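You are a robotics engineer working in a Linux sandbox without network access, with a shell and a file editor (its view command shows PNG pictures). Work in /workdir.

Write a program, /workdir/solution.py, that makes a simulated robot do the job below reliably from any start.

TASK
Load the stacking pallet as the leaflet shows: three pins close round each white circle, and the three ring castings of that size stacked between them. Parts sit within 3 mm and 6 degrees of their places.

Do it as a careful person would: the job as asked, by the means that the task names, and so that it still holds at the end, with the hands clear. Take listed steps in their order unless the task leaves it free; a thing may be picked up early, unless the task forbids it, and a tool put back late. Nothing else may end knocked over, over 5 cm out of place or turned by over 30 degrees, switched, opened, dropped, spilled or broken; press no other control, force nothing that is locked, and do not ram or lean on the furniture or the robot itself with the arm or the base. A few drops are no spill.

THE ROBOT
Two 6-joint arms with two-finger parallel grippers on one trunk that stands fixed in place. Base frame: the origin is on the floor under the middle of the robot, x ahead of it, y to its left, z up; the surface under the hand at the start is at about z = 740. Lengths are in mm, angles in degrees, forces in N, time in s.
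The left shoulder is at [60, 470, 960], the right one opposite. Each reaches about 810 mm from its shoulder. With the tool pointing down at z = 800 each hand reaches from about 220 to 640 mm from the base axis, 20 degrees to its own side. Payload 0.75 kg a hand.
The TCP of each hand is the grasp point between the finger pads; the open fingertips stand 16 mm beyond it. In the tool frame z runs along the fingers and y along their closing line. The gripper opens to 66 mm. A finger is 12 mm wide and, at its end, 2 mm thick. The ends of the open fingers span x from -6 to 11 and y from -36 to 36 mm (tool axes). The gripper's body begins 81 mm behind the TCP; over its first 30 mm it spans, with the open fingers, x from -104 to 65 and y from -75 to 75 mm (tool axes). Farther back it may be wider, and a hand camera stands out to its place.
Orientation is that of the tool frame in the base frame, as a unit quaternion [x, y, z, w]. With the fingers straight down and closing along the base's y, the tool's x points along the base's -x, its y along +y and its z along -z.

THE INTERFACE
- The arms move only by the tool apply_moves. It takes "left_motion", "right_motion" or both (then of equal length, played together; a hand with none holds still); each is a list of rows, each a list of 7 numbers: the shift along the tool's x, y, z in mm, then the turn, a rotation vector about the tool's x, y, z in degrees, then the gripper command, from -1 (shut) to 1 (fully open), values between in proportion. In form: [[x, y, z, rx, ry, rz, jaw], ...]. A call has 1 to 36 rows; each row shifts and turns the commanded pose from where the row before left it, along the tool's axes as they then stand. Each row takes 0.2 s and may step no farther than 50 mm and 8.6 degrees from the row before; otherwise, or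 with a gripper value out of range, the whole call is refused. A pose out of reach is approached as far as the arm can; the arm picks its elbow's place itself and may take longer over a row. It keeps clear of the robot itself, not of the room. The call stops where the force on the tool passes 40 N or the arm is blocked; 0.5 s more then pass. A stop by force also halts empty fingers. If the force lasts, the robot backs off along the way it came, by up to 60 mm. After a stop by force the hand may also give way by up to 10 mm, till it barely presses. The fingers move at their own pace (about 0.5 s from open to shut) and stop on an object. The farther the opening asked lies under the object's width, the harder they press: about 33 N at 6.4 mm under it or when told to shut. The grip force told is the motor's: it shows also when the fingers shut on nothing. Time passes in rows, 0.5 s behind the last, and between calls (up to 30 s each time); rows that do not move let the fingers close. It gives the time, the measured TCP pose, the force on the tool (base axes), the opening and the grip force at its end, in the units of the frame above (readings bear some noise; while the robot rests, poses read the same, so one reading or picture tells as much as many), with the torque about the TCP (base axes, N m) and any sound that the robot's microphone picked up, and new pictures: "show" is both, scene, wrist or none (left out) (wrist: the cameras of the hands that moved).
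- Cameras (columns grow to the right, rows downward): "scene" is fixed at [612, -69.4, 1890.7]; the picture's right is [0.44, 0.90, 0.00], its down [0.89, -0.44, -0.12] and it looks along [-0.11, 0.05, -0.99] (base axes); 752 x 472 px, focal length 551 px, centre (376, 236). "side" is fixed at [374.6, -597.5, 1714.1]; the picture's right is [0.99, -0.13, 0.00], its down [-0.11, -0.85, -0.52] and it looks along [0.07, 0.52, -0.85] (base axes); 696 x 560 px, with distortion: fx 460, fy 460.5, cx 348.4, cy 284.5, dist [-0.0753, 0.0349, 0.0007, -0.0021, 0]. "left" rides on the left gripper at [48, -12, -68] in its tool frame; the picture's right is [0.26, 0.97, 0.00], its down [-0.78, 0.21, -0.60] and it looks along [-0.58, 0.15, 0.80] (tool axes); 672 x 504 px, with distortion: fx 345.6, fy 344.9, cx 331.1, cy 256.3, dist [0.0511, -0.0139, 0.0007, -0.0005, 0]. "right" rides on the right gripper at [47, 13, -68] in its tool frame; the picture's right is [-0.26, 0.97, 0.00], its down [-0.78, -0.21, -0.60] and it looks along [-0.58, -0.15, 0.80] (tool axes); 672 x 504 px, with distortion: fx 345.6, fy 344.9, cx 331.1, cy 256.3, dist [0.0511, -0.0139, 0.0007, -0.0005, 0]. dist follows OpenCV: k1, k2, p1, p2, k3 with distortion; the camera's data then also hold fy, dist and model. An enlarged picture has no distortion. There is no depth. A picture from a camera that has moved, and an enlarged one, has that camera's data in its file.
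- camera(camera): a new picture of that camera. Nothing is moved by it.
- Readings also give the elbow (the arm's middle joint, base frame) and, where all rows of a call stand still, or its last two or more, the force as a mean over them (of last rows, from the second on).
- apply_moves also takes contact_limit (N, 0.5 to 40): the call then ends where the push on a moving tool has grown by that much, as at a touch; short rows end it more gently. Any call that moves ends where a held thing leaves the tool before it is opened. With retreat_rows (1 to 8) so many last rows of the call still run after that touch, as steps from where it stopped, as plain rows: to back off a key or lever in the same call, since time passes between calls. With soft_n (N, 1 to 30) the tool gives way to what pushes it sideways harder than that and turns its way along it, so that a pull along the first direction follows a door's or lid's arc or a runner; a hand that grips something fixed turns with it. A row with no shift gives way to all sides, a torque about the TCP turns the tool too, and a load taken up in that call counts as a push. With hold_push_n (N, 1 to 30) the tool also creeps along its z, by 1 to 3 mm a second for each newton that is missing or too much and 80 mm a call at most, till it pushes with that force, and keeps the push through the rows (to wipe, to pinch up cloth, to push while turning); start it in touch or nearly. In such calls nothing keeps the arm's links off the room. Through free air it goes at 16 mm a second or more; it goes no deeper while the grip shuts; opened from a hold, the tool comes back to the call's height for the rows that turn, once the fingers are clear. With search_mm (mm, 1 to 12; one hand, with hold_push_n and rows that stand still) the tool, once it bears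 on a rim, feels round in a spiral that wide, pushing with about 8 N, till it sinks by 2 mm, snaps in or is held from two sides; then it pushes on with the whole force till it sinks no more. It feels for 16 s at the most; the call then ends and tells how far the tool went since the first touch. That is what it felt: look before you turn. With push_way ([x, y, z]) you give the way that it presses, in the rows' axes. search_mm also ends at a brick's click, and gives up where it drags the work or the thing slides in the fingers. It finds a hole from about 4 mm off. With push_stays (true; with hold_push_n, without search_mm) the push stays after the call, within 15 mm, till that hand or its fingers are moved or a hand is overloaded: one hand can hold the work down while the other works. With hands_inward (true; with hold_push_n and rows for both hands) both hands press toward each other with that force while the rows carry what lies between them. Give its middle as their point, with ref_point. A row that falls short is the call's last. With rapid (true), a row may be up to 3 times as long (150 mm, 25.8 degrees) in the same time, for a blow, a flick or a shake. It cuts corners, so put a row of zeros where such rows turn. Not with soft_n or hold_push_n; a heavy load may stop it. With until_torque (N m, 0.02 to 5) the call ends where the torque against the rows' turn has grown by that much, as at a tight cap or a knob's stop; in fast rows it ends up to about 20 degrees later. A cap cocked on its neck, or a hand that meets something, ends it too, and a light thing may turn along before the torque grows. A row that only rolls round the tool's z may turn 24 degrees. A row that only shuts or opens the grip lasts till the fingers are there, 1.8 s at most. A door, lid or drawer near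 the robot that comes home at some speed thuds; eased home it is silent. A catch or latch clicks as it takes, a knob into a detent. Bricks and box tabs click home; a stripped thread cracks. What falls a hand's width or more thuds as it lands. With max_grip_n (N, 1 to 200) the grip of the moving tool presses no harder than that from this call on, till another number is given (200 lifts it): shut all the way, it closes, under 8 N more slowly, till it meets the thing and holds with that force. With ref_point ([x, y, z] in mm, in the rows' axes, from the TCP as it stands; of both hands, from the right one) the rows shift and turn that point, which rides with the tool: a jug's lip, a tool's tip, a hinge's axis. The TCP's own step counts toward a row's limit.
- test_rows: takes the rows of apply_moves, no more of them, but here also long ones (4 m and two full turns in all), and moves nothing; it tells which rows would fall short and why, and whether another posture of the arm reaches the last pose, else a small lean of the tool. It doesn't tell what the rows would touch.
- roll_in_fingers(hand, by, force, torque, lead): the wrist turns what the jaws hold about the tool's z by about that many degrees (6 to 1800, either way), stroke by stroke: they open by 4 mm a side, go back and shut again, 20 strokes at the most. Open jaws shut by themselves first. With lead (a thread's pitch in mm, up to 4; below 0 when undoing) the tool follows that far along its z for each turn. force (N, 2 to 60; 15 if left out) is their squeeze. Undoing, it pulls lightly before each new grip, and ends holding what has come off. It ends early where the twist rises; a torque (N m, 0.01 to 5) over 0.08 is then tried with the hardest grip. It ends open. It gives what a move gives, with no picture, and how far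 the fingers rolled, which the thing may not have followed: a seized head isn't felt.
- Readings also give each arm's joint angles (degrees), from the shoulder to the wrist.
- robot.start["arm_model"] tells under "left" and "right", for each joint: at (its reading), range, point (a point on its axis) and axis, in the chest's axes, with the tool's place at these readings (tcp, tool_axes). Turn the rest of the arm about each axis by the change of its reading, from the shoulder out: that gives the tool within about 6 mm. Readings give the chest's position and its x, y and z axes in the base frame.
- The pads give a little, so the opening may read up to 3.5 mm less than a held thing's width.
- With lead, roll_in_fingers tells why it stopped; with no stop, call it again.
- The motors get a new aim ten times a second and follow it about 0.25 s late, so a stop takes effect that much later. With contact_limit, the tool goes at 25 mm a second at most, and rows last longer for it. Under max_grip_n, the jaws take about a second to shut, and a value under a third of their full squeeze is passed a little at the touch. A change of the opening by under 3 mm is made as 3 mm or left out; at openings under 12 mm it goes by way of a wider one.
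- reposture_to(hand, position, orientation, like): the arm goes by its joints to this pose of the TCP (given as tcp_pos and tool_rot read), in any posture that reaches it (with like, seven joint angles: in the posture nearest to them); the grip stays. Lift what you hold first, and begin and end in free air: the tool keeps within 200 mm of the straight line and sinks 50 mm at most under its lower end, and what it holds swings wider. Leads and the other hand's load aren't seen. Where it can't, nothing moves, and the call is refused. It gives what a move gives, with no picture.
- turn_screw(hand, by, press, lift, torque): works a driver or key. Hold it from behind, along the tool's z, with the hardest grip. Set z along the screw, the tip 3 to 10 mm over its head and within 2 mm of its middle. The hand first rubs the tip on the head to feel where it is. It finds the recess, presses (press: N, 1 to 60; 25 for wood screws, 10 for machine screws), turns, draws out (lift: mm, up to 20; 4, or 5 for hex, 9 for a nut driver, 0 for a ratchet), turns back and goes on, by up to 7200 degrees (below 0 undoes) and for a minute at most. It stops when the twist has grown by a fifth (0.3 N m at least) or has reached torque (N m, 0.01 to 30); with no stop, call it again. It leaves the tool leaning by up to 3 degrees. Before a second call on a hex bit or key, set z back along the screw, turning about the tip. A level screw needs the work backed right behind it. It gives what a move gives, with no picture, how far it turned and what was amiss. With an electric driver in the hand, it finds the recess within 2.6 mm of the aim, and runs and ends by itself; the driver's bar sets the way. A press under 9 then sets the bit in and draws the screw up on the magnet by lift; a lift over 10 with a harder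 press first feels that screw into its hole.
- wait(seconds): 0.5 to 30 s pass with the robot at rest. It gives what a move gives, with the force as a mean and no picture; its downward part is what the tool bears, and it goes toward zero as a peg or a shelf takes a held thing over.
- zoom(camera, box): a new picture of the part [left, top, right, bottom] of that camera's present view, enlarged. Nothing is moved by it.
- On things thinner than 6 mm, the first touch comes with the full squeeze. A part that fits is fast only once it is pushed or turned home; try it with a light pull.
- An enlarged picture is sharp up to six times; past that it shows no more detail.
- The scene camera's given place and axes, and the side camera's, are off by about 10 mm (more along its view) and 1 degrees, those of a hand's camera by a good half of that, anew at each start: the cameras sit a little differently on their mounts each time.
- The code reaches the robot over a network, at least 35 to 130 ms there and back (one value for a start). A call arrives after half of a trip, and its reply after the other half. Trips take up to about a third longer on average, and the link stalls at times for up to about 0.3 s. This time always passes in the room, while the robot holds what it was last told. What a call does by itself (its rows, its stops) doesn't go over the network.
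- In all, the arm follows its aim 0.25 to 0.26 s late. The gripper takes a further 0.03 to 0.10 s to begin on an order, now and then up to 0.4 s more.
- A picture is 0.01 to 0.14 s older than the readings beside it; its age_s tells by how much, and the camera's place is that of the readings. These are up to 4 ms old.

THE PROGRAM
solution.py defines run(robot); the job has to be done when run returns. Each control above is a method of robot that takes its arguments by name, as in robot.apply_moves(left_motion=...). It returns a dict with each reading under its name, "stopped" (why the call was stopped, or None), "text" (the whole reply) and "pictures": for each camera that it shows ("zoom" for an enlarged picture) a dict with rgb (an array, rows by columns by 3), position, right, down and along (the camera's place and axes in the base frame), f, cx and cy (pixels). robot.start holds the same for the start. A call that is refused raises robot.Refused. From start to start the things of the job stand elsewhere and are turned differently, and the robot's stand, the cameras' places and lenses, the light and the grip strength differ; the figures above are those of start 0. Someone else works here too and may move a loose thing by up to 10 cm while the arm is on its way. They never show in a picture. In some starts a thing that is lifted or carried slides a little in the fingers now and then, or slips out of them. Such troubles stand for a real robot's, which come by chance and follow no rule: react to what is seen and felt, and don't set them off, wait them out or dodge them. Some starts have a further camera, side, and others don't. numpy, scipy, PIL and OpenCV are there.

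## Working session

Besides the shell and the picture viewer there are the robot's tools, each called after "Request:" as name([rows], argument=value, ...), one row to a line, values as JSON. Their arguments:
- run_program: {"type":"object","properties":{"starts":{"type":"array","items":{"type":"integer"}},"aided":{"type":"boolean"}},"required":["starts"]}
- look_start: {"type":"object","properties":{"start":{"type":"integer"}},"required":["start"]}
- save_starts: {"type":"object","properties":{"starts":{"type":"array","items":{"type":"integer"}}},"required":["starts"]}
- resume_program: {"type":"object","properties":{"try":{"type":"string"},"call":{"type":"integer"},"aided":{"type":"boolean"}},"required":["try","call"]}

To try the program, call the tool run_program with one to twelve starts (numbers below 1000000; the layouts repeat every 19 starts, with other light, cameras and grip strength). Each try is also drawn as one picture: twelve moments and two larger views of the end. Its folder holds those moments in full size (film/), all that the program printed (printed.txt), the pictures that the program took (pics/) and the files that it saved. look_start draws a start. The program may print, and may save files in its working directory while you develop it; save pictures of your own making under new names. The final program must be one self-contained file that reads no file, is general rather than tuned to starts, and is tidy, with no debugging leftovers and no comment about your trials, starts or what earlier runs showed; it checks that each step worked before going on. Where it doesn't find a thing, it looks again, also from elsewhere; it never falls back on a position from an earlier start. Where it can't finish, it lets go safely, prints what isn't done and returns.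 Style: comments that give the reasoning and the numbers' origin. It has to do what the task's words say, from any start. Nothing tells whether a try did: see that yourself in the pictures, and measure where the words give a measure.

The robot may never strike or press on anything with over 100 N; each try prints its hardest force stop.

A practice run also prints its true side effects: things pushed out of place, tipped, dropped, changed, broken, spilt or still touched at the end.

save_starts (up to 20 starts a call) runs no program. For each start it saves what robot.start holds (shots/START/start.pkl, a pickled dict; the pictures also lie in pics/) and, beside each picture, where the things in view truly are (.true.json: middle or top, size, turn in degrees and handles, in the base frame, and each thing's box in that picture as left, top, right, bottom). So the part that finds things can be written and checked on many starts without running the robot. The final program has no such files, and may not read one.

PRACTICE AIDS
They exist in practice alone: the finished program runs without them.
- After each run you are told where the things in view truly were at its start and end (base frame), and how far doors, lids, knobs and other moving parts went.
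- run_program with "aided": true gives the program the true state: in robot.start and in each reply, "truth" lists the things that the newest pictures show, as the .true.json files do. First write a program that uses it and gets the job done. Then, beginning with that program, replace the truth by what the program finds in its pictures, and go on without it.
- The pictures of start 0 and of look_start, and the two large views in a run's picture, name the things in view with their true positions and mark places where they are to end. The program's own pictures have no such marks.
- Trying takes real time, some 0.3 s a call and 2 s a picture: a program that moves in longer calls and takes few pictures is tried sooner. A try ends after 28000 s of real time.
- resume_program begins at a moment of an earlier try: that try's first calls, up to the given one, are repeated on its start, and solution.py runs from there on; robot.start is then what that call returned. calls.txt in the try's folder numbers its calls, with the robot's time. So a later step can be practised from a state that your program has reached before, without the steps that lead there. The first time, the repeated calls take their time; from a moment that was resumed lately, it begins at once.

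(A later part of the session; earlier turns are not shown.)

```bash
cd /workdir && cat arm.py plan.py
```

```text
# ----------------------------------------------------------------------------
# An arm: soft joints with friction, and readings that are a little off.
# ----------------------------------------------------------------------------

class Trouble(Exception):
    """A step did not work; the message says what was seen or felt."""


MAX_OPENING = 66.0
EMPTY_OPENING = 5.0  # the thinnest thing held, a small ring's wall, reads about 10
PARK_RADIUS, PARK_Z = 220.0, 1040.0
SAFE_Z = PINS_TOP_Z + 22  # with room for the error of an unchecked reading


def tool_axes(heading, tilt):
    """Fingers down, leaning `tilt` toward `heading`; the closing line stays level, the camera trails."""
    return rot(Z * heading) @ rot(Y * (np.pi - tilt))


class Arm:
    def __init__(self, robot, name):
        self.robot, self.name = robot, name
        model = robot.start["arm_model"][name]
        points = np.array(model["point"])
        self.shoulder = points[1] + robot.start["chest position"]
        self.outward = np.sign(self.shoulder[1])
        self.links = norm(np.diff([points[1], points[3], points[5], model["tcp"]], axis=0))
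        self.hull = hull_of(hand_points(MAX_OPENING, -self.outward))
        self.take_readings(robot.start)
        # The shoulder's reading counts from the upper arm's main tube, not from the line to the elbow.
        self.shoulder_limit = np.radians(model["range"][1][1] - model["at"][1]) + self.joints(self.read)[1]

        self.jaw = MAX_OPENING
        self.part, self.hold = None, None  # the kind of part in the fingers, and the tool's pose in its frame
        self.leaflet = None
        self.eye = inv(Picture(robot.start["pictures"][name]).pose) @ self.read  # tool to camera

        # Rows are relative to the commanded pose, which isn't told, so it is tracked here.
        self.aim, self.in_step = None, False
        self.trim = np.zeros(6)  # what each joint's lead turned out to need beyond the expected
        self.side = np.zeros(6)  # which way each joint last moved, -1 to 1

        # A Kalman filter learns from every picture how the true pose differs from the read one (see error_terms).
        sigma = np.r_[np.radians([2.5] * 6 + [1.5] * 4 + [2.0] * 3), np.diag(spread(1.0, 8.0)) ** 0.5,
                      np.diag(spread(0.7, 3.0)) ** 0.5, np.diag(spread(0.3, 1.0)) ** 0.5]
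        self.error, self.error_covariance = np.zeros(len(sigma)), np.diag(sigma ** 2)
        self.last_seen = self.read

    def take_readings(self, reply):
        self.read = pose(Rotation.from_quat(reply[self.name + "_tool_rot"]).as_matrix(), reply[self.name + "_tcp_pos"])
        self.opening = reply[self.name + "_opening"]
        self.angles = reply[self.name + "_joint angles"]
        self.force = np.array(reply[self.name + "_contact_force"])  # DEV

    @property
    def load(self):
        return 0.0 if self.part is None else self.part.mass

    # -- Kinematics: waist, shoulder, elbow, and a wrist whose three axes meet.

    def joints(self, T):
        """The joint angles for a pose, or for an array of poses."""
        upper, fore, hand = self.links
        w = T[..., :3, 3] - T[..., :3, 2] * hand - self.shoulder
        d = np.minimum(norm(w), upper + fore - 0.01)
        line = np.arctan2(norm(w[..., :2]), w[..., 2])
        a = line - np.arccos((upper ** 2 + d * d - fore ** 2) / (2 * upper * d))
        b = line + np.arccos((fore ** 2 + d * d - upper ** 2) / (2 * fore * d))
        waist = np.arctan2(w[..., 1], w[..., 0])
        side = np.stack([-np.sin(waist), np.cos(waist), 0 * waist], -1)
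        along = np.stack([np.sin(b) * np.cos(waist), np.sin(b) * np.sin(waist), np.cos(b)], -1)
        R = np.stack([np.cross(side, along), side, along], -2) @ T[..., :3, :3]
        return np.stack([waist, a, b - a, np.arctan2(R[..., 1, 2], R[..., 0, 2]), np.arccos(np.clip(R[..., 2, 2], -1, 1)),
                         np.arctan2(R[..., 2, 1], -R[..., 2, 0])], -1)

    def chain(self, q):
        """The tool's pose, and the turn and shift (base axes, at the TCP) that each joint gives it."""
        T, axes, points = shift(self.shoulder), [], []
        for angle, axis, length in zip(q, (Z, Y, Y, Z, Y, Z), (0, *self.links[:2], 0, 0, self.links[2])):
            axes.append(T[:3, :3] @ axis)
            points.append(T[:3, 3])
            T = T @ pose(rot(axis * angle), 0) @ shift(Z * length)
        return T, np.vstack([np.transpose(axes), np.cross(axes, T[:3, 3] - np.array(points)).T])

    def strain(self, T):
        """0 for an easy pose, 1 at the end of what the arm moves well in, 1.4 at the end of what it can do."""
        _, shoulder, elbow, forearm, wrist, hand = np.degrees(self.joints(T)).T
        return np.max([0 * elbow, (55 - elbow) / 30, 1 + (shoulder - np.degrees(self.shoulder_limit) + 4) / 10,
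                       (elbow - 135) / 15, (40 - wrist) / 22, (wrist - 105) / 15, (abs(forearm) - 60) / 55,
                       (abs(hand) - 100) / 45], axis=0).T

    # -- Read and true poses

    def error_terms(self, T):
        """What may part the true pose from the read one, as columns of turn and shift at the TCP.

        An offset of each joint; the give of the pitch joints under the arm's weight and under a load;
        the place of the arm's base; that of the tool on the wrist; and a local remainder.
        """
        q = self.joints(T)
        J = self.chain(q)[1]
        upper, fore, hand = np.sin(q[1]), np.sin(q[1] + q[2]), np.hypot(T[0, 2], T[1, 2])
        weight = J[:, [1, 1, 2, 4]] * [upper, fore, fore, hand]
        load = J[:, [1, 2, 4]] * [upper + fore, fore, hand] * self.load / 2
        return np.hstack([J, weight, load, adjoint(shift(self.shoulder - T[:3, 3])), adjoint(pose(T[:3, :3], 0)), np.eye(6)])

    def to_true(self, T):
        e = self.error_terms(T) @ self.error
        return pose(rot(e[:3]) @ T[:3, :3], T[:3, 3] + e[3:])

    def to_read(self, T):
        guess = T
        for _ in range(3):
            e = self.error_terms(guess) @ self.error
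            guess = pose(rot(-e[:3]) @ T[:3, :3], T[:3, 3] - e[3:])
        return guess

    @property
    def tool(self):
        return self.to_true(self.read)

    @property
    def camera(self):
        return self.tool @ inv(self.eye)

    def doubt(self, part):
        """How unsure the camera's pose is, as the covariance of the part's pose in its own frame."""
        # The remainder drifts as the arm moves: about 1 mm and 0.3 degrees over a hand's width.
        moved = difference(self.last_seen, self.read)
        way = min(norm(moved[3:]) / 100 + norm(moved[:3]) / 0.5, 3.0)
        self.error_covariance[-6:, -6:] += spread(0.3, 1.0) * (way + 0.02)
        self.last_seen = self.read
        H = self.error_terms(self.read)
        return carried(inv(part) @ shift(self.tool[:3, 3]), H @ self.error_covariance @ H.T)

    def learn(self, part, fit, part_doubt=0.0):
        """Take in that the part, whose pose is known to within part_doubt, was seen at fit.pose."""
        seen, expected = part @ inv(fit.pose) @ self.eye, self.tool
        surprise = np.r_[rotvec(seen[:3, :3] @ expected[:3, :3].T), seen[:3, 3] - expected[:3, 3]]
        # The readings' own steps are 0.1 degrees and 0.1 mm.
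        noise = carried(shift(-expected[:3, 3]) @ part, fit.covariance + part_doubt) + spread(0.1, 0.15)
        H, P = self.error_terms(self.read), self.error_covariance
        gain = P @ H.T @ np.linalg.inv(H @ P @ H.T + noise)
        self.error, self.error_covariance = self.error + gain @ surprise, P - gain @ H @ P

    def look(self):
        pic = Picture(self.robot.camera(camera=self.name)["pictures"][self.name])
        # The pads give, so round a part the fingers stand a little wider than they read.
        hide_fingers(pic, self.eye, self.opening + 2 * (self.part is not None))
        return pic

    # -- Moving

    def lead(self, q):
        """By how much the command must differ from the joints' place, for weight and for friction (measured).

        The friction is taken at three quarters of its size: falling short is soon mended, overshooting swings on.
        """
        upper, fore, hand = np.sin(q[1]), np.sin(q[1] + q[2]), np.sin(q[1] + q[2] + q[4])
        own = np.array([0, 0.5 + 1.1 * upper, 0.55 * fore, 0, 0, 0])
        extra = np.array([0, 0.64 * (upper + fore) + 0.42 * hand, 0.74 * fore + 0.5 * hand, 0, 3.0 * hand, 0])
        friction = np.array([0.22, 0.33 + 0.33 * abs(upper), 0.27, 0.08, 0.0, 0.1])
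        return np.radians(friction * self.side - own - extra * self.load) + self.trim

    def send(self, rows):
        """Play rows; False if the call was cut short."""
        command = 2 * self.jaw / MAX_OPENING - 1
        for k in range(0, len(rows), 36):
            motion = [[*map(float, row), command] for row in rows[k:k + 36]]
            reply = self.robot.apply_moves(**{self.name + "_motion": motion})
            self.take_readings(reply)
            self.reply = reply  # DEV
            if reply["stopped"] or "short" in reply["text"]:  # DEV
                print("CUT", self.name, reply["stopped"], [l for l in reply["text"].split("\n") if "short" in l], self.opening, self.read[:3, 3])  # DEV
            if self.part is not None and self.opening < EMPTY_OPENING:
                lost, self.part, self.aim, self.in_step = self.part, None, None, False
                raise Trouble("the %s slipped out of the %s hand" % (lost.name, self.name))
            if reply["stopped"] or "short" in reply["text"]:
                return False
        return True

    def take_command(self):
        """Give an absolute command, a little above where the tool is; after it the commanded pose is known."""
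        q = self.joints(shift(Z * 3) @ self.read)
        self.trim = np.zeros(6)
        self.aim = self.chain(q + self.lead(q))[0]
        self.take_readings(self.robot.reposture_to(hand=self.name, position=self.aim[:3, 3].tolist(), like=list(self.angles),
                                                   orientation=Rotation.from_matrix(self.aim[:3, :3]).as_quat().tolist()))
        self.in_step = True
        self.retrim()

    def retrim(self):
        q = self.joints(self.read)
        self.trim = self.trim + wrap(self.joints(self.aim) - q) - self.lead(q)

    def follow(self, path, free=True):
        """Lead the tool through these read poses, one a row.

        free: nothing is touched at the end, so what is missing there belongs to the next move's lead.
        """
        before = self.joints(self.read)
        if self.aim is None:
            # After a stop the command is set back to about where the tool is.
            self.aim = self.chain(before + self.lead(before))[0]
        rows = []
        for T in path:
            q = self.joints(T)
            self.side = np.clip(self.side + wrap(q - before) / np.radians(0.15), -1, 1)
            before, aim = q, self.chain(q + self.lead(q))[0]
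            whole = difference(self.aim, aim)
            for left in range(int(max(norm(whole[3:]) / 49, np.degrees(norm(whole[:3])) / 8.3)) + 1, 0, -1):
                # Tiny rows drift; in whole tenths the robot plays exactly what is tracked here.
                step = difference(self.aim, aim) / left
                rows.append(np.round(np.r_[step[3:], np.degrees(step[:3])], 1))
                self.aim = self.aim @ pose(rot(np.radians(rows[-1][3:])), rows[-1][:3])
        whole = self.send(rows + [np.zeros(6)])
        if not whole:
            self.aim, self.in_step = None, False
            raise Trouble("the %s arm was stopped on its way" % self.name)
        if free:
            self.retrim()

    def line(self, T, speed=15.0, free=True):
        """Straight to a true pose, at about `speed` mm a row, easing out so that the joints don't coast on."""
        start, goal = self.read, self.to_read(T)
        step = difference(start, goal)
        n = int(max(norm(step[3:]), norm(step[:3]) * 300) / speed * 1.3) + 1
        self.follow([start @ twist(step * np.sin(np.pi / 2 * k / n)) for k in range(1, n + 1)], free)

    def offset(self, T, point):
        """How far a point of the tool is from where it would be at T (base axes)."""
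        return apply(self.tool, point) - apply(T, point)

    def settle(self, T, point, within, speed, tries=4):
        """Go to a true pose in free air and correct until the point is `within` mm of its place across."""
        for _ in range(tries):
            self.line(T, speed)
            d = self.offset(T, point)
            if norm(d[:2]) < within and abs(d[2]) < 3 and norm(difference(self.tool, T)[:3]) < np.radians(1.2):
                break

    def grip(self, opening):
        self.jaw = opening
        self.send([np.zeros(6)])

    def outer_points(self, T):
        """The corners of the hand and of what it holds, for a pose or an array of poses."""
        points = self.hull if self.part is None else np.vstack([self.hull, apply(inv(self.hold), self.part.hull)])
        return points @ T[..., :3, :3].swapaxes(-1, -2) + T[..., None, :3, 3]

    def lowest(self, T):
        return self.outer_points(T)[:, 2].min()

    def into_leaflet(self, T):
        """How far the hand would have to draw back to keep 20 mm from the leaflet."""
        if self.leaflet is None:
            return np.zeros(T.shape[:-2])
        x, y, z = np.moveaxis(apply(inv(self.leaflet), self.outer_points(T)), -1, 0)
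        return np.max(x + 20 - z / np.tan(LEAFLET_SLOPE) - 3 * np.maximum(abs(y) - LEAFLET_HALF - 20, 0), axis=-1, initial=0)

    def raised(self, T):
        return shift(Z * max(SAFE_Z - self.lowest(T), 0)) @ T

    def backed(self, T):
        """Leaning 30 degrees at most and drawn back along the fingers to above the pins: the camera has the place in view."""
        T = T @ pose(rot(Y * max(np.arccos(min(-T[2, 2], 1)) - np.radians(30), 0)), 0)
        return T @ shift(Z * max(SAFE_Z - self.lowest(T), 0) / T[2, 2])

    def travel(self, T):
        """To a true pose: straight up to above the pins, over by the joints, and straight down."""
        if not self.in_step:
            if self.lowest(self.tool) < SAFE_Z - 10:
                self.line(self.raised(self.tool))
            self.take_command()
        corners = [self.read] + [self.to_read(U) for U in (self.raised(self.tool), self.raised(T), T)]
        floor = min(self.lowest(corners[1]), self.lowest(corners[2]))
        path = []
        for leg, (A, B) in enumerate(zip(corners, corners[1:])):
            a, b, step = self.joints(A), self.joints(B), difference(A, B)
            rows = max(norm(step[3:]) / 30, np.degrees(np.abs(b - a).max()) / 5)
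            n = int(rows * 1.3) + 2 if rows > 0.05 else 0
            for share in (1 - np.cos(np.pi * np.arange(1, n + 1) / max(n, 1))) / 2:
                if leg == 1:
                    U = self.chain(a + (b - a) * share)[0]
                    U = shift(Z * max(floor - self.lowest(U), 0)) @ U
                    path.append(shift(-X * min(self.into_leaflet(U), norm(step[3:]) * min(share, 1 - share))) @ U)
                else:
                    path.append(A @ twist(step * share))
        if path:
            self.follow(path)

    def park(self):
        """Folded and swung 60 degrees outward: clear of the other arm, and of the scene camera's view of the mat."""
        bearing = self.outward * 60
        place = self.shoulder * [1, 1, 0] + around(PARK_RADIUS, bearing) + Z * PARK_Z
        if norm(self.read[:3, 3] - place) > 30:
            self.travel(self.to_true(pose(tool_axes(np.radians(bearing), 0), place)))


# ----------------------------------------------------------------------------
# Planning: which arm, leaning how far and which way, has room and reach.
# ----------------------------------------------------------------------------

PICK_GAP = 19.0  # the fingers stand this much wider than what they are to take
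RELEASE_GAP = 8.0  # and open by this much to let go; there is little room between the pins
TILTS = np.radians(np.r_[0:24:6, 24:49:3])  # at 52 degrees the hand's camera would be as low as the fingertips
FINGER_CORNER = np.array([8.8, 0.0, 16.0])  # the lowest corner of leaning fingers (tool frame)


class Part:
    """A pin (size None) or a ring (size 0 to 2). holds: the ways to hold it, as poses of the tool in its frame."""

    def __init__(self, name, size, radius, height):
        self.name, self.size, self.radius, self.height = name, size, radius, height
        self.bore = 0.0 if size is None else BORE_R[size]
        self.mass = 7.2e-6 * np.pi * (radius ** 2 - self.bore ** 2) * height  # kg, of iron
        rim = around(radius, np.arange(16) * 22.5)
        self.hull = np.vstack([rim, rim - Z * height])
        # Convex pieces that cover the part with a millimetre to spare, and leave a ring's bore open.
        self.pieces = [self.hull * [1.15, 1.15, 1]] if size is None else [
            np.vstack([around(r, [a, a + 20]) - Z * z for r in (self.bore - 1, radius + 1.5) for z in (0, height)]) for a in range(0, 360, 20)]
        self.holds = []
        for tilt in TILTS:
            R = tool_axes(0, tilt)
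            if size is None:
                # The pads' middle 20 mm below the top, which leaves them the straight part of the shank.
                self.holds.append(pose(R, [0, 0, -20] - R @ GRIP_POINT))
                continue
            # By the wall, the fingertips level with the underside. A leaning finger crosses the bore on a
            # slant, so it goes in ahead of the middle; leaning too far, it no longer lies flat on the wall.
            if height * np.tan(tilt + 0.2) < self.bore:
                for side in (1, -1):
                    corner = [8 * np.tan(tilt) - 5 * np.cos(2 * tilt), side * (radius + self.bore) / 2, 0.5 - height]
                    self.holds.append(pose(R, corner - R @ FINGER_CORNER))
            # Across the outside, if the fingers open that far: this reaches farthest.
            if 2 * radius < MAX_OPENING - 5 and tilt > np.radians(25):
                self.holds.append(pose(R, [-1, 0, 0.5 - height] - R @ FINGER_CORNER))

    def by_wall(self, hold):
        return self.bore > 0 and abs(hold[1, 3]) > self.bore / 2

    def opening(self, hold, gap=0.0):
        """The fingers' opening round the part, held so, with this gap."""
        return min((self.radius - self.bore if self.by_wall(hold) else 2 * self.radius) + gap, MAX_OPENING)


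PIN = Part("pin", None, PIN_R, PIN_LENGTH)
RINGS = [Part(name + " ring", size, RING_R[size], RING_H) for size, name in enumerate(("large", "medium", "small"))]


def box_points(xs, ys, zs, step=7.0):
    lines = [np.linspace(a, b, int(abs(b - a) / step) + 2) for a, b in (xs, ys, zs)]
    grid = np.stack(np.meshgrid(*lines, indexing="ij"), -1)
    shell = np.ones(grid.shape[:3], bool)
    shell[1:-1, 1:-1, 1:-1] = False
    return grid[shell]


@lru_cache(maxsize=None)
def hand_points(opening, camera_side):
    """Points on the gripper's surface (tool frame): fingers, their carriages, rail, housing and camera."""
    parts = [box_points((-35, 40), (-75, 75), (-111, -75)), box_points((-104, -35), (-30, 30), (-150, -81), 10.0),
             box_points((38, 68), (-2 * camera_side, 27 * camera_side), (-111, -61), 5.0)]
    for side in (1, -1):
        parts.append(box_points((-27, 33), (side * opening / 2, side * (opening / 2 + 28)), (-81, -50)))
        for z in np.arange(16, -50, -3.0):
            a, b, d, c = finger_shape(opening, side, [z])
            parts += [np.linspace(p, q, int(norm(q - p) / 3) + 1, endpoint=False) for p, q in ((a, b), (b, c), (c, d), (d, a))]
    return np.vstack(parts)


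class Ground:
    """Maps (1 mm cells) of the height that the hand must stay above, with all things grown by each margin."""
    MARGINS = (1.5, 3.5, 9.0)
    CORNER, SHAPE = np.array([100, -760]), (850, 1520)

    def __init__(self, slabs, pins, rings):
        """slabs: corners of flat tops. pins: middles of tops. rings: (part, middle of the top)."""
        maps = []
        for margin in self.MARGINS:
            heights = np.full(self.SHAPE, TABLE_Z, np.float32)
            things = [(corners[0, 2], corners, 0, 0) for corners in slabs]
            things += [(p[2] + margin - 2, p, PIN_R + margin, -1) for p in pins]
            things += [(p[2], p, (part.radius + part.bore) / 2, part.radius - part.bore + 2 * margin)
                       for part, p in rings]
            for top, place, radius, width in sorted(things, key=lambda thing: thing[0]):
                cells = np.round((place[..., :2] - self.CORNER)[..., ::-1] * 16).astype(np.int32)
                if radius:
                    cv2.circle(heights, cells.tolist(), round(radius * 16), float(top), round(width), shift=4)
                else:
                    cv2.fillConvexPoly(heights, cells, float(top), shift=4)
                    cv2.polylines(heights, [cells], True, float(top), round(2 * margin), shift=4)
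            maps.append(heights)
        self.heights = np.stack(maps, -1)

    def is_free(self, xy, radius):
        cells = np.round(xy + np.vstack([around(r, np.arange(0, 360, 10)) for r in np.arange(radius, 0, -8)])[:, :2] - self.CORNER).astype(int)
        return self.heights[cells[:, 0], cells[:, 1], -1].max() <= TABLE_Z

    def shortfall(self, tools, points):
        """For each tool pose (they differ in heading only) and each margin, by how much the hand is too low."""
        i, j = np.maximum(tools[0, :2, 3] - self.CORNER - 200, 0).astype(int)
        points = points[apply(tools[0], points)[:, 2] < self.heights[i:i + 400:4, j:j + 400:4, -1].max()]
        at = points @ tools[:, :3, :3].transpose(0, 2, 1) + tools[:, None, :3, 3]
        cells = np.clip(np.round(at[..., :2] - self.CORNER).astype(int), 0, np.subtract(self.SHAPE, 1))
        return np.max(self.heights[cells[..., 0], cells[..., 1]] - at[..., 2:], axis=1, initial=0)


Stance = namedtuple("Stance", "cost heading drop")

TURNS = np.radians(np.arange(-120, 121, 4))  # of the hand's heading from the arm's
TURN_POSES = np.array([flat_pose(0, 0, 0, turn) for turn in TURNS])


def best_stance(arm, ground, hold, place, openings, may_drop, most_strain):
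    """The heading from which the arm best has a part, held so, upright at this place.

    may_drop: how far above the place the hand may have to stop for want of room.
    """
    bearing = np.arctan2(*(place - arm.shoulder)[1::-1])
    tools = flat_pose(*place, bearing) @ TURN_POSES @ hold
    radial = tools[len(tools) // 2]
    strain = np.max([arm.strain(tools @ inv(radial) @ arm.to_read(T)) for T in (radial, arm.raised(radial), arm.backed(radial))], axis=0)
    easy = np.flatnonzero(strain < most_strain)
    easy = easy[arm.into_leaflet(tools[easy]) == 0]
    if len(easy) == 0:
        return Stance(np.inf, bearing, 0.0)
    low = ground.shortfall(tools[easy], np.vstack([hand_points(opening, -arm.outward) for opening in openings]))
    drop = np.minimum(low[:, 1], may_drop)
    low = np.clip(low - drop[:, None], 0, 10)
    # Counted alike: an arm at half its strain, a margin of 3.5 mm not kept, and a fall of 4 mm.
    cost = 4 * strain[easy] ** 2 + low @ [0, 0.1, 0.04] + drop / 4 + 0.1 * TURNS[easy] ** 2
    cost[low[:, 0] > 0] = np.inf
    best = cost.argmin()
    return Stance(cost[best], bearing + TURNS[easy[best]], drop[best])
```

```bash
cd /workdir && sed -n 1,330p job.py
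```

```text
# ----------------------------------------------------------------------------
# The bench: what stands where, kept up to date from pictures.
# ----------------------------------------------------------------------------

# A place where a part stands or is to stand. kind and at: "block" or "pallet" and the
# hole's number, "stack" and (circle, level), or "mat" and (x, y).
Site = namedtuple("Site", "kind at")

# The leaflet's order: the pins round circles 1, 2 and 3, then the large, medium and small rings.
STEPS = [(PIN, Site("pallet", hole)) for hole in range(9)]
STEPS += [(ring, Site("stack", (ring.size, level))) for ring in RINGS for level in range(3)]


def yaw_of(T):
    return np.arctan2(T[1, 0], T[0, 0])


class Bench:
    def __init__(self, robot, arms):
        self.robot, self.arms = robot, arms
        self.pallet = self.block = None
        self.mounts = {}  # the fixed cameras' poses in the pallet's frame
        self.things = [(PIN, Site("block", hole)) for hole in range(9)]  # (part, site) of all that isn't in a hand

    def place_of(self, site):
        """The middle of the top of a part at this site."""
        if site.kind == "block":
            return apply(self.block, BLOCK_HOLES[site.at] + Z * PIN_ABOVE)
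        if site.kind == "pallet":
            return apply(self.pallet, HOLES[site.at] + Z * PIN_ABOVE)
        if site.kind == "stack":
            return apply(self.pallet, CIRCLES[site.at[0]] + Z * RING_H * (site.at[1] + 1))
        return np.array([*site.at, TABLE_Z + RING_H])

    def ground(self, without=None):
        things = [(part, self.place_of(site)) for part, site in self.things if site != without]
        clamps = [apply(self.pallet, corners_of([[60, y - 16], [106, y + 16]]) + Z * 14) for y in (-143, 154)]
        robot_plate = corners_of([[0, -800], [185, 800]]) + Z * (TABLE_Z + 80)
        slabs = [apply(self.pallet, corners_of(PALLET_BOX)), apply(self.block, corners_of(BLOCK_BOX)), robot_plate, *clamps]
        return Ground(slabs, [p for part, p in things if part is PIN], [thing for thing in things if thing[0] is not PIN])

    def set_block(self, T):
        """The block looks the same every quarter turn; its holes keep their numbers by the nearest of these."""
        yaw = yaw_of(T)
        if self.block is not None:
            yaw = yaw_of(self.block) + wrap(4 * (yaw - yaw_of(self.block))) / 4
        self.block = flat_pose(*T[:2, 3], TABLE_Z + BLOCK_H, yaw)

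    # -- From afar

    def zoom(self, name, pic, camera, point, half):
        """An enlarged picture that shows `half` mm round a point."""
        p = apply(inv(camera), point)
        uv, w = pic.project(p), half * pic.f[0] / p[2]
        box = np.r_[np.maximum(uv - w, 0), np.minimum(uv + w, pic.size)].astype(int).tolist()
        return Picture(self.robot.zoom(camera=name, box=box)["pictures"]["zoom"])

    def fixed_camera(self, name, pic):
        """A fixed camera's true pose, from the pallet's holes and circles in an enlarged picture."""
        if name not in self.mounts and self.pallet is not None and pic.visible(pic.project(apply(inv(pic.pose), self.pallet[:3, 3]))):
            near = self.zoom(name, pic, pic.pose, self.pallet[:3, 3], 210)
            prior = inv(near.pose) @ self.pallet
            T = match_holes(near, prior, spread(2, 20), HOLES)
            if T is not None:
                fit = fit_pallet(near, T, prior, carried(inv(prior), spread(1.5, 25)), HOLES)
                print("  camera", name, fit.hits, round(fit.share, 2))  # DEV
                if fit.hits > 100:
                    self.mounts[name] = inv(fit.pose)
        return self.pallet @ self.mounts[name] if name in self.mounts else pic.pose

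    def far_views(self):
        """Pictures of the table, each with its camera's pose; the later ones are for what the first one misses."""
        for arm in self.arms:
            arm.park()
        for name in ("scene", "side"):
            if name in self.robot.start["pictures"]:
                pic = Picture(self.robot.camera(camera=name)["pictures"][name])
                note("far", None, pic, camera=self.fixed_camera(name, pic), P=self.pallet)  # DEV
                yield pic, self.fixed_camera(name, pic)
        for arm in self.arms:
            for bearing in -arm.outward * np.array([0, 25, 50]):
                place = arm.shoulder * [1, 1, 0] + around(420, bearing) + Z * (TABLE_Z + 300)
                arm.travel(pose(tool_axes(np.radians(bearing), 0.6), place))
                yield arm.look(), arm.camera
            arm.park()

    def locate_pallet(self):
        for pic, camera in self.far_views():
            self.pallet = find_pallet(pic, camera)
            if self.pallet is not None:
                return
        raise Trouble("the pallet is not to be seen")

    def survey(self):
        """Find the loose things anew, looking on until all are accounted for."""
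        fixed = [(part, site) for part, site in self.things if site.kind != "mat"]
        stacked = [part.size for part, site in fixed if site.kind == "stack"]
        rings, block_seen = [], False
        for pic, camera in self.far_views():
            if self.arms[0].leaflet is None:
                self.arms[0].leaflet = self.arms[1].leaflet = find_leaflet(pic, camera)
            if not block_seen:
                block, score = find_block(pic, camera, [450, 0], 450, self.pallet)
                block_seen = score > 0.6
                if block_seen:
                    self.set_block(block)
            rings += [(size, p) for size, p in find_rings(pic, camera) if all(norm(p - q) > 50 for _, q in rings)]
            print("  survey", round(score, 2), [(size, *p[:2].round().tolist()) for size, p in rings])  # DEV
            if block_seen and np.bincount(stacked + [size for size, _ in rings], minlength=3).min() >= 3:
                break
        if self.block is None:
            raise Trouble("the block with the pins is not to be seen")
        self.things = fixed + [(RINGS[size], Site("mat", tuple(p[:2]))) for size, p in rings]

    # -- By the hands' cameras

    def calibrate(self, arm, anchor):
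        """Find the hand's camera by the fingers, and the arm's errors by the pallet.

        anchor: first move the pallet, known to some 20 mm from afar, to where this arm finds it.
        """
        for circle, up, tilt in ((1 - arm.outward, 150, 0.3), (1, 200, 0.45), (1 - arm.outward, 110, 0.5)):
            centre = CIRCLES[int(circle)]
            place = apply(self.pallet, centre)
            heading = np.arctan2(*(place - arm.shoulder)[1::-1])
            arm.travel(pose(tool_axes(heading, tilt), place + Z * up - rot(Z * heading) @ X * 60))
            pic = Picture(self.robot.camera(camera=arm.name)["pictures"][arm.name])
            fingers = find_fingers(pic, arm.opening, arm.eye)
            if fingers.share < 0.6:
                continue
            arm.eye = fingers.pose
            hide_fingers(pic, arm.eye, arm.opening)
            prior, doubt = inv(arm.camera) @ self.pallet, spread(3, 25)
            T = match_holes(pic, prior, doubt, HOLES)
            fit = None if T is None else fit_pallet(pic, T, prior, doubt, HOLES)
            print("first", arm.name, round(fingers.share, 2), fit and (fit.hits, round(fit.share, 2)))  # DEV
            note("first", arm, pic, P=self.pallet)  # DEV
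            if fit is not None and fit.share > 0.6 and fit.hits > 120:
                if anchor:
                    self.pallet = shift((apply(arm.camera @ fit.pose, centre) - place) * [1, 1, 0]) @ self.pallet
                arm.doubt(self.pallet)
                arm.learn(self.pallet, fit)
                return
        raise Trouble("the %s hand's camera does not find its fingers and the pallet" % arm.name)

    def hide_things(self, arm, pic, but=None, nearer=False):
        """Rule out what the parts cover in the hand's picture, save the one at this site (nearer: and those behind it)."""
        view = inv(arm.camera)
        reach = norm(self.place_of(but)[:2] - arm.camera[:2, 3]) if nearer else np.inf
        for part, site in self.things:
            if site != but and not (nearer and part is not PIN) and norm(self.place_of(site)[:2] - arm.camera[:2, 3]) - 2 * PIN_R < reach:
                for piece in part.pieces:
                    pic.hide(apply(view @ shift(self.place_of(site)), piece * [1, 1, PIN_ABOVE / PIN_LENGTH if part is PIN else 1]))
        for piece in arm.part.pieces if arm.part is not None else []:
            pic.hide(apply(arm.eye @ inv(arm.hold), piece))
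        return pic

    def see_held(self, arm, pic):
        """Measure how the part sits in the fingers."""
        fit = find_held_pin(pic, arm.eye, arm.hold) if arm.part is PIN else find_held_ring(pic, arm.eye, arm.part.size, arm.hold)
        d = difference(arm.eye @ inv(arm.hold), fit.pose)  # DEV
        print("  held", fit.hits, round(fit.share, 2), np.degrees(d[:2]), d[3:])  # DEV
        note("held", arm, pic, hold=arm.hold, part=arm.part.name)  # DEV
        if fit.share > 0.6:
            arm.hold = inv(fit.pose) @ arm.eye
        return fit.share > 0.6

    def see_pallet(self, arm, pic):
        """Correct the arm's pose by the pallet."""
        pic = self.hide_things(arm, pic.copy())
        holes = HOLES[[k for k in range(len(HOLES)) if (PIN, Site("pallet", k)) not in self.things]]
        prior, doubt = inv(arm.camera) @ self.pallet, 4 * arm.doubt(self.pallet)
        T = match_holes(pic, prior, doubt, holes)
        fit = fit_pallet(pic, prior if T is None else T, prior, doubt, holes, (14, 7, 3, 2) if T is None else (6, 3, 2))
        seen = fit.share > 0.55 and fit.hits > 25
        before = arm.tool  # DEV
        if seen:
            arm.learn(self.pallet, fit)
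        d = difference(before, arm.tool)  # DEV
        print("  pallet", T is not None, fit.hits, round(fit.share, 2), np.degrees(d[:3]), d[3:])  # DEV
        note("pallet", arm, pic, P=self.pallet, hold=arm.hold, part=arm.part and arm.part.name, free=np.packbits(pic.free), prior=prior, doubt=doubt, holes=holes)  # DEV
        return seen

    def see_block(self, arm, pic, search):
        """Correct the block's pose and the arm's by the block's edges; with `search` also if it has been moved."""
        pic = self.hide_things(arm, pic.copy())
        top = corners_of(PALLET_BOX)
        pic.hide(apply(inv(arm.camera) @ self.pallet, np.vstack([top, top - Z * PALLET_H])), 8)
        loose = spread(np.array([0.05, 0.05, 2 if search else 0.3]), np.array([5, 5, 0.2]) if search else np.array([0.5, 0.5, 0.2]))
        guess = self.block
        for _ in range(1 + search):
            prior = inv(arm.camera) @ guess
            fit = fit_block(pic, prior, prior, 4 * arm.doubt(guess) + loose, (24, 12, 5, 2.5) if search else (10, 5, 2.5))
            note("block", arm, pic, B=guess)  # DEV
            print("  block", fit.hits, round(fit.share, 2), end=" ")  # DEV
            if fit.share > 0.75 and fit.hits > (35 if search else 15):
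                arm.learn(guess, fit, loose)
                old = self.block  # DEV
                self.set_block(arm.camera @ fit.pose)
                d = difference(old, self.block)  # DEV
                print(np.degrees(d[2:3]), d[3:5])  # DEV
                return True
            guess = find_block(pic, arm.camera, self.block[:3, 3], 40, self.pallet)[0]
        return False

    def see_pin(self, arm, pic, site):
        """Whether a pin is seen standing at this site, within 3 mm and 5 degrees."""
        prior = inv(arm.camera) @ shift(self.place_of(site))
        pic = self.hide_things(arm, pic.copy(), site, nearer=True)
        fit = fit_pin(pic, prior, prior, spread(np.array([1, 1, 0.1]), np.array([1, 1, 3])), (8, 5, 2.5), False)
        d = difference(prior, fit.pose)
        print("  pin", fit.hits, round(fit.share, 2), np.degrees(d[:2]), d[3:])  # DEV
        note("pin", arm, pic, place=self.place_of(site))  # DEV
        return fit.share > 0.5 and norm(d[3:]) < 3 and norm(d[:2]) < np.radians(5)

    def see_ring(self, arm, pic, part, site, search):
        """Find a ring on the mat again, with `search` up to 150 mm from its site; returns its new site."""
        self.hide_things(arm, pic, site)
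        place = shift(self.place_of(site))
        loose = spread(0.05, np.array([6, 6, 0.2]) if search else np.array([1, 1, 0.2]))
        doubt = 4 * arm.doubt(place) + loose
        guesses = [place]
        if search:
            guesses = ring_candidates(pic, arm.camera, *(np.arange(c - 190, c + 190, 2.0) for c in site.at), part.size) + guesses
        for guess in sorted(guesses, key=lambda guess: norm((guess - place)[:3, 3]) + 15 * (guess is place)):
            prior = inv(arm.camera) @ guess
            fit = fit_ring(pic, prior, part.size, prior, doubt, (16, 8, 4, 2.5))
            if fit.share > 0.6 and fit.hits > 30:
                arm.learn(guess, fit, loose)
                seen = Site("mat", tuple((arm.camera @ fit.pose)[:2, 3]))
                d = difference(place, arm.camera @ fit.pose)  # DEV
                print("  ring", fit.hits, round(fit.share, 2), np.degrees(d[:2]), d[3:])  # DEV
                note("ring", arm, pic, size=part.size, place=self.place_of(seen))  # DEV
                self.things[self.things.index((part, site))] = (part, seen)
                return seen
            print("  no ring", fit.hits, round(fit.share, 2))  # DEV
        note("noring", arm, pic, size=part.size, place=self.place_of(site))  # DEV
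        raise Trouble("the %s is not where it was" % part.name)

    def see_source(self, arm, part, site, search):
        """Find the part that is to be picked up; returns its site."""
        pic = arm.look()
        if site.kind == "mat":
            return self.see_ring(arm, pic, part, site, search)
        holder_seen = self.see_block(arm, pic, search) if site.kind == "block" else self.see_pallet(arm, pic)
        if not (holder_seen if search else self.see_pin(arm, pic, site)):
            raise Trouble("the pin in the %s is not where it was" % site.kind)
        return site

    def see_placed(self, arm, part, site):
        """Whether the part is seen at its site on the pallet, within 3 mm and 5 degrees."""
        pic = arm.look()
        self.see_pallet(arm, pic)
        if part is PIN:
            return self.see_pin(arm, pic, site)
        prior = inv(arm.camera) @ shift(self.place_of(site))
        pic = self.hide_things(arm, pic, site, nearer=True)
        fit = fit_ring(pic, prior, part.size, prior, spread(np.array([2, 2, 0.1]), 1.5), (8, 5, 3, 2), "anything")
        d = difference(prior, fit.pose)
        print("  placed", fit.hits, round(fit.share, 2), np.degrees(d[:2]), d[3:])  # DEV
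        note("placed", arm, pic, part=part.name, place=self.place_of(site), P=self.pallet, free=np.packbits(pic.free))  # DEV
        return fit.share > 0.4 and norm(d[3:]) < 3 and norm(d[:2]) < np.radians(5)


# ----------------------------------------------------------------------------
# The job
# ----------------------------------------------------------------------------

Move = namedtuple("Move", "cost arm hold source target")

RELAY_COST = 2.0  # of setting a part down on the way for the other hand or another hold, in a stance's terms


class Job:
    def __init__(self, robot):
        self.arms = [Arm(robot, "left"), Arm(robot, "right")]
        self.bench = Bench(robot, self.arms)

    # -- Planning

    def stance(self, arm, ground, part, hold, site, picking, most_strain=1.3):
        openings = (part.opening(hold), part.opening(hold, PICK_GAP if picking else RELEASE_GAP))
        may_drop = 0.0 if picking or part is PIN else 20.0 if site.kind == "stack" else 5.0
        return best_stance(arm, ground, hold, self.bench.place_of(site), openings, may_drop, most_strain)

    def costs(self, part, site, picking):
        """The cost of a stance at this site, for each arm and each hold."""
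        ground = self.bench.ground(site)
        return np.array([[self.stance(arm, ground, part, hold, site, picking).cost for hold in part.holds] for arm in self.arms])

    def sources(self, part):
        """Where a part of this kind may be taken from; what is already on its way goes first."""
        sites = [site for thing, site in self.bench.things if thing is part and (thing, site) not in STEPS]
        underway = [site for site in sites if site.kind != "block"]
        if underway:
            return underway
        # The pins nearest to an arm first: that clears the way for the hand's camera.
        return list({site for arm in self.arms for site in sorted(sites, key=lambda s: norm(self.bench.place_of(s) - arm.shoulder))[:2]})

    def rests(self, part):
        """Where a part can wait: a pin in a spare hole, a ring on free mat in front of the pallet."""
        if part is PIN:
            return [Site("pallet", k) for k in range(9, len(HOLES)) if (PIN, Site("pallet", k)) not in self.bench.things]
        ground = self.bench.ground()
        spots = apply(self.bench.pallet, [[x, y, 0] for x in (-140, -190) for y in (-70, 0, 70, 140)])[:, :2]
        return [Site("mat", tuple(spot)) for spot in spots if ground.is_free(spot, part.radius + 10)]

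    def next_move(self, part, target):
        """The easiest move toward having such a part at the target: straight there, or to a rest on the way."""
        # Other things alike, an upright hand is better, and so is a ring taken by its wall.
        lean = np.array([1.5 * (1 + hold[2, 2]) + (part is not PIN and not part.by_wall(hold)) for hold in part.holds])
        taking = {site: self.costs(part, site, True) for site in self.sources(part)}
        if not taking:
            raise Trouble("no %s is to be seen" % part.name)

        def best(taking, site, putting):
            moves = []
            for source, cost in taking.items():
                arm, hold = np.unravel_index((cost + putting + lean).argmin(), cost.shape)
                moves.append(Move((cost + putting + lean).min(), self.arms[arm], part.holds[hold], source, site))
            return min(moves, key=lambda move: move.cost)

        placing = self.costs(part, target, False)
        move = best(taking, target, placing)
        whole = move.cost
        print("plan", part.name, target, "direct %.1f" % whole, end=" ")  # DEV
        for rest in self.rests(part) if whole > RELAY_COST + 1 else []:
            there = self.costs(part, rest, True)
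```

```bash
cd /workdir && sed -n 330,541p job.py; cat devhook.py dev.py
```

```text
            there = self.costs(part, rest, True)
            first, second = best(taking, rest, there), best({rest: there}, target, placing)
            if first.cost + second.cost + RELAY_COST < whole:
                move, whole = first, first.cost + second.cost + RELAY_COST
        print("whole %.1f" % whole, move.arm.name, "tilt %.0f" % np.degrees(np.arccos(-move.hold[2, 2])), move.source.kind, np.array(move.source.at), "->", move.target.kind, np.array(move.target.at))  # DEV
        if np.isinf(whole):
            raise Trouble("no hand has room and reach to bring a %s to its place" % part.name)
        return move

    def upright(self, arm, part, hold, site, picking):
        """The part's pose at the site, turned to the arm's best heading; and how far above it the hand must stop."""
        stance = self.stance(arm, self.bench.ground(site), part, hold, site, picking, 1.45)
        if np.isinf(stance.cost):
            raise Trouble("the %s hand has no room or reach for the %s" % (arm.name, part.name))
        return flat_pose(*self.bench.place_of(site), stance.heading), stance.drop

    # -- Handling

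    def pick(self, arm, part, hold, site):
        """Take the part up; False if it has been moved so far that the plan is to be made anew."""
        bench = self.bench
        for other in self.arms:
            if other is not arm:
                other.park()
        arm.jaw = MAX_OPENING
        place = self.upright(arm, part, hold, site, True)[0]
        view = arm.backed(place @ hold)
        if site.kind == "block":
            # The camera looks ahead: it has the whole block in view from 70 mm before its middle.
            view[:2, 3] = bench.block[:2, 3] - 70 * place[:2, 0]
        arm.travel(view)
        site = bench.see_source(arm, part, site, True)
        if norm(bench.place_of(site) - place[:3, 3]) > 30:
            return False

        # Look again from just above: the arm's errors change over the last hand's width.
        arm.jaw = part.opening(hold, PICK_GAP)
        place = self.upright(arm, part, hold, site, True)[0]
        arm.travel(shift(Z * (34 if part is PIN else 26)) @ place @ hold)
        site = bench.see_source(arm, part, site, False)
        place = pose(place[:3, :3], bench.place_of(site))
        if part is PIN:
            arm.settle(place @ hold, GRIP_POINT, 1.0, 8)
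        else:
            # With only 3 mm to spare on either side, fingers that span the ring come in along their length.
            arm.settle(shift(Z * 7) @ place @ hold if part.by_wall(hold) else place @ hold @ shift(-Z * 18), GRIP_POINT, 1.5, 8, 3)
            # The arm's height is unsure by 3 mm, so the fingertips go down until they rest lightly on the mat.
            arm.line(shift(-Z * 3) @ place @ hold, 4, free=False)
        print("  grip at", place[:3, :3].T @ arm.offset(place @ hold, GRIP_POINT))  # DEV
        arm.grip(0)
        if abs(arm.opening - part.opening(hold)) > 5:
            print("  opening", arm.opening)  # DEV
            arm.grip(part.opening(hold, PICK_GAP))
            raise Trouble("the fingers did not close on the %s" % part.name)
        bench.things.remove((part, site))
        arm.part, arm.hold = part, inv(place) @ arm.tool
        # Closing has drawn hand and part together along the closing line.
        arm.hold[1, 3] += apply(hold, GRIP_POINT)[1] - apply(arm.hold, GRIP_POINT)[1]
        o = arm.opening  # DEV
        arm.line(shift(Z * 30) @ arm.tool, 6)
        print("  lifted", o, arm.opening, arm.reply[arm.name + "_finger_force"])  # DEV
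        bench.see_held(arm, arm.look())
        return True

    def sight(self, arm):
        """Measure the held part and the pallet in one picture; True if the pallet was found."""
        pic = arm.look()
        self.bench.see_held(arm, pic)
        return self.bench.see_pallet(arm, pic)

    def bottom(self, arm, place):
        """Where the middle of the held part's underside is, from where it would be at this place."""
        return arm.offset(place @ arm.hold, apply(inv(arm.hold), -Z * arm.part.height))

    def hover(self, arm, place, up):
        arm.settle(shift(Z * up) @ place @ arm.hold, apply(inv(arm.hold), -Z * arm.part.height), 1.2, 4, 3)

    def slide(self, arm, place, command, wanted):
        """Slide the lightly touching part toward `wanted` (mm from the place); returns the new command (likewise)."""
        step = 0.8 * (wanted - self.bottom(arm, place)) * [1, 1, 0]
        goal = np.r_[np.clip((command + step)[:2], -8, 8), command[2]]
        arm.follow([arm.to_read(shift(at) @ place @ arm.hold) for at in np.linspace(command, goal, 4)], free=False)
        return goal

    def insert_pin(self, arm, place):
        """Feel the spigot into the hole below and push the pin home; True if it went in.

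        The hole takes the spigot from about 1.2 mm off and the joints' friction makes the hand wander as much.
        So the spigot is set down lightly (8 mm of the soft arm's command are about 3 N) and slid over the hole.
        """
        mouth = shift(Z * SPIGOT_LENGTH) @ place
        self.hover(arm, mouth, 5)
        # Pressing down makes the arm creep forward by about a millimetre.
        command = -0.8 * place[:3, 0] - 8.5 * Z
        arm.line(shift(command) @ mouth @ arm.hold, 3, free=False)
        for step in range(10):
            now = self.bottom(arm, mouth)
            print("  feel", place[:3, :3].T @ now)  # DEV
            # On the hole's chamfer the spigot reads down to 2.8 mm deep.
            if now[2] < -3.3:
                arm.line(shift([*now[:2] / 2, -5]) @ place @ arm.hold, 4, free=False)
                print("  push", place[:3, :3].T @ self.bottom(arm, mouth))  # DEV
                return self.bottom(arm, mouth)[2] < -10
            # Aim at the middle first, then on a widening spiral round it.
            command = self.slide(arm, mouth, command, around(0.3 * step, 137.5 * step))
        return False

    def stack_ring(self, arm, place, drop):
        """Lower the ring between the pins, whose cones guide it from 4 mm off, and centre it; True if it went down."""
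        mouth = pose(place[:3, :3], [*place[:2, 3], PINS_TOP_Z + RING_H])
        self.hover(arm, mouth, 6)
        print("  over", place[:3, :3].T @ self.bottom(arm, mouth))  # DEV
        arm.line(shift(-Z * 12) @ mouth @ arm.hold, 3, free=False)
        print("  cones", place[:3, :3].T @ self.bottom(arm, mouth))  # DEV
        if self.bottom(arm, mouth)[2] > -4:
            return False
        command = Z * (drop if drop > 2 else -4)
        for _ in range(2):
            arm.line(shift(command) @ place @ arm.hold, 4, free=False)
            print("  down", place[:3, :3].T @ self.bottom(arm, place), round(drop, 1))  # DEV
            if self.bottom(arm, place)[2] < drop + 3:
                break
            command = command - Z * 5
        else:
            return False
        # Toward the gaps between the pins a ring has more than the 3 mm allowed.
        for _ in range(5):
            if norm(self.bottom(arm, place)[:2]) < 0.9:
                break
            command = self.slide(arm, place, command, np.zeros(3))
            print("  centre", place[:3, :3].T @ self.bottom(arm, place))  # DEV
        print("  let go", self.bottom(arm, place))  # DEV
        return True

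    def release(self, arm, site):
        part, arm.part = arm.part, None
        arm.grip(part.opening(arm.hold, RELEASE_GAP))
        self.bench.things.append((part, site))
        arm.line(arm.raised(arm.tool), 10)

    def put(self, arm, site):
        part = arm.part
        place, drop = self.upright(arm, part, arm.hold, site, False)
        if site.kind == "mat":
            arm.travel(shift(Z * 15) @ place @ arm.hold)
            for _ in range(2):
                arm.line(shift(-Z * 8) @ place @ arm.hold, 4, free=False)
            print("  mat", self.bottom(arm, place))  # DEV
            self.release(arm, site)
            return
        # A ring hides much of the pallet; from higher up more of it shows.
        arm.travel(shift(Z * 50 * (part is not PIN)) @ arm.backed(place @ arm.hold))
        self.sight(arm)
        for _ in range(4):
            place, drop = self.upright(arm, part, arm.hold, site, False)
            up = SPIGOT_LENGTH + 12 if part is PIN else PINS_TOP_Z + RING_H + 12 - place[2, 3]
            arm.travel(shift(Z * up) @ place @ arm.hold)
            self.sight(arm)
            if self.insert_pin(arm, place) if part is PIN else self.stack_ring(arm, place, drop):
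                self.release(arm, site)
                if not self.bench.see_placed(arm, part, site):
                    print("NOT SEEN IN PLACE")  # DEV
                return
            print("RETRY")  # DEV
            arm.line(shift(Z * up) @ place @ arm.hold, 6)
            self.sight(arm)
        raise Trouble("the %s does not go into its place" % part.name)

    def unload(self, arm):
        """Set down what the hand holds, at the easiest rest."""
        ground = self.bench.ground()
        rests = sorted(self.rests(arm.part), key=lambda site: self.stance(arm, ground, arm.part, arm.hold, site, False).cost)
        self.put(arm, rests[0])

    def recover(self):
        for arm in self.arms:
            if arm.part is not None:
                self.unload(arm)
        self.bench.survey()

    def fill(self, part, target):
        for _ in range(10):
            try:
                move = self.next_move(part, target)
                if self.pick(move.arm, part, move.hold, move.source):
                    self.put(move.arm, move.target)
                if (part, target) in self.bench.things:
                    return
            except Trouble as trouble:
                print("TROUBLE", trouble)
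                self.recover()
        raise Trouble("no %s came to its place" % part.name)

    def work(self):
        self.bench.locate_pallet()
        for arm in self.arms:
            self.bench.calibrate(arm, arm is self.arms[0])
            arm.park()
        self.bench.survey()
        for part, target in STEPS:
            self.fill(part, target)


def run(robot):
    job = Job(robot)
    try:
        job.work()
    except Trouble as trouble:
        print("NOT DONE", trouble)
    for arm in job.arms:
        arm.park()
    print("END", sum(step in job.bench.things for step in STEPS))  # DEV


import pickle, time
np.set_printoptions(precision=1, suppress=True, linewidth=200)
LOG = []
def note(tag, arm=None, pic=None, **kw):
    if arm is not None:
        kw.update(arm=arm.name, read=arm.read, tool=arm.tool, eye=arm.eye, opening=arm.opening)
    if pic is not None:
        kw.update(key=pic.key, last=getattr(pic, 'last', None))
    LOG.append(dict(tag=tag, **kw))
    pickle.dump(LOG, open('log.pkl', 'wb'))
_init = Picture.__init__
def _init2(self, data):
    _init(self, data); self.key = int(np.asarray(data['rgb'])[::7, ::7].astype(np.int64).sum())
Picture.__init__ = _init2
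import json,cv2,numpy as np,pickle,glob,time
from scipy.spatial.transform import Rotation
np.set_printoptions(precision=2,suppress=True,linewidth=200)
def load(path):
    p=json.load(open(path[:-4]+'.json'))
    for k in ('position','right','down','along','dist'):
        if k in p: p[k]=np.array(p[k],float)
    p['rgb']=cv2.imread(path)[:,:,::-1].copy()
    return p
def canvas(pic,s=2,gamma=0.8):
    return cv2.resize((255*(pic.rgb[:,:,::-1]/255.)**gamma).astype(np.uint8),None,fx=s,fy=s,interpolation=cv2.INTER_CUBIC)
def draw(pic,uv,col=(0,0,255),im=None,s=2):
    if im is None: im=canvas(pic,s)
    for u in np.atleast_2d(uv):
        if np.all(np.abs(u)<5000): cv2.circle(im,tuple(np.round(((u+.5)*s-.5)*8).astype(int)),8,col,-1,cv2.LINE_AA,3)
    return im
def showfit(pic,s=2,im=None):
    T,m,r=pic.last
    if im is None:
        im=canvas(pic,s)
        cv2.drawContours(im,cv2.findContours(cv2.resize(pic.free,None,fx=s,fy=s,interpolation=cv2.INTER_NEAREST),cv2.RETR_LIST,cv2.CHAIN_APPROX_SIMPLE)[0],-1,(255,128,0),1)
    uv=pic.project(m[0]@T[:3,:3].T+T[:3,3]); good=(m[3]>0)&(np.abs(r)<1.2)
    draw(pic,uv[~good],(0,0,255),im,s); draw(pic,uv[good],(0,255,255),im,s); draw(pic,m[1][(m[3]>0)&~good],(255,0,255),im,s)
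    return im
def tile(ims,cols):
    h=max(i.shape[0] for i in ims); w=max(i.shape[1] for i in ims)
    ims=[np.pad(i,((0,h-i.shape[0]),(0,w-i.shape[1]),(0,0))) for i in ims]
    while len(ims)%cols: ims.append(ims[0]*0)
    return np.vstack([np.hstack(ims[i:i+cols]) for i in range(0,len(ims),cols)])
def truth(i):
    T={}
    for f in glob.glob(f'/workdir/shots/{i}/pics/*.true.json'):
        for t in json.load(open(f))['things']: T[(t['name'],tuple(t['centre']))]=t
    return list(T.values())
def runlog(d):
    import os
    L=pickle.load(open(d+'/log.pkl','rb'))
    if os.path.exists(d+'/keys.pkl'): K=pickle.load(open(d+'/keys.pkl','rb'))
    else:
        K={int(cv2.imread(f)[::7,::7].astype(np.int64).sum()):f for f in glob.glob(d+'/pics/*.png')}; pickle.dump(K,open(d+'/keys.pkl','wb'))
    for l in L:
        if 'key' in l: l['file']=K.get(l['key'])
    return L
def getpic(l,hide=True):
    import vis
    p=vis.Picture(load(l['file']))
    if l.get('last') is not None: p.last=l['last']
    if hide and 'eye' in l: vis.hide_fingers(p,l['eye'],l['opening'])
    return p
```

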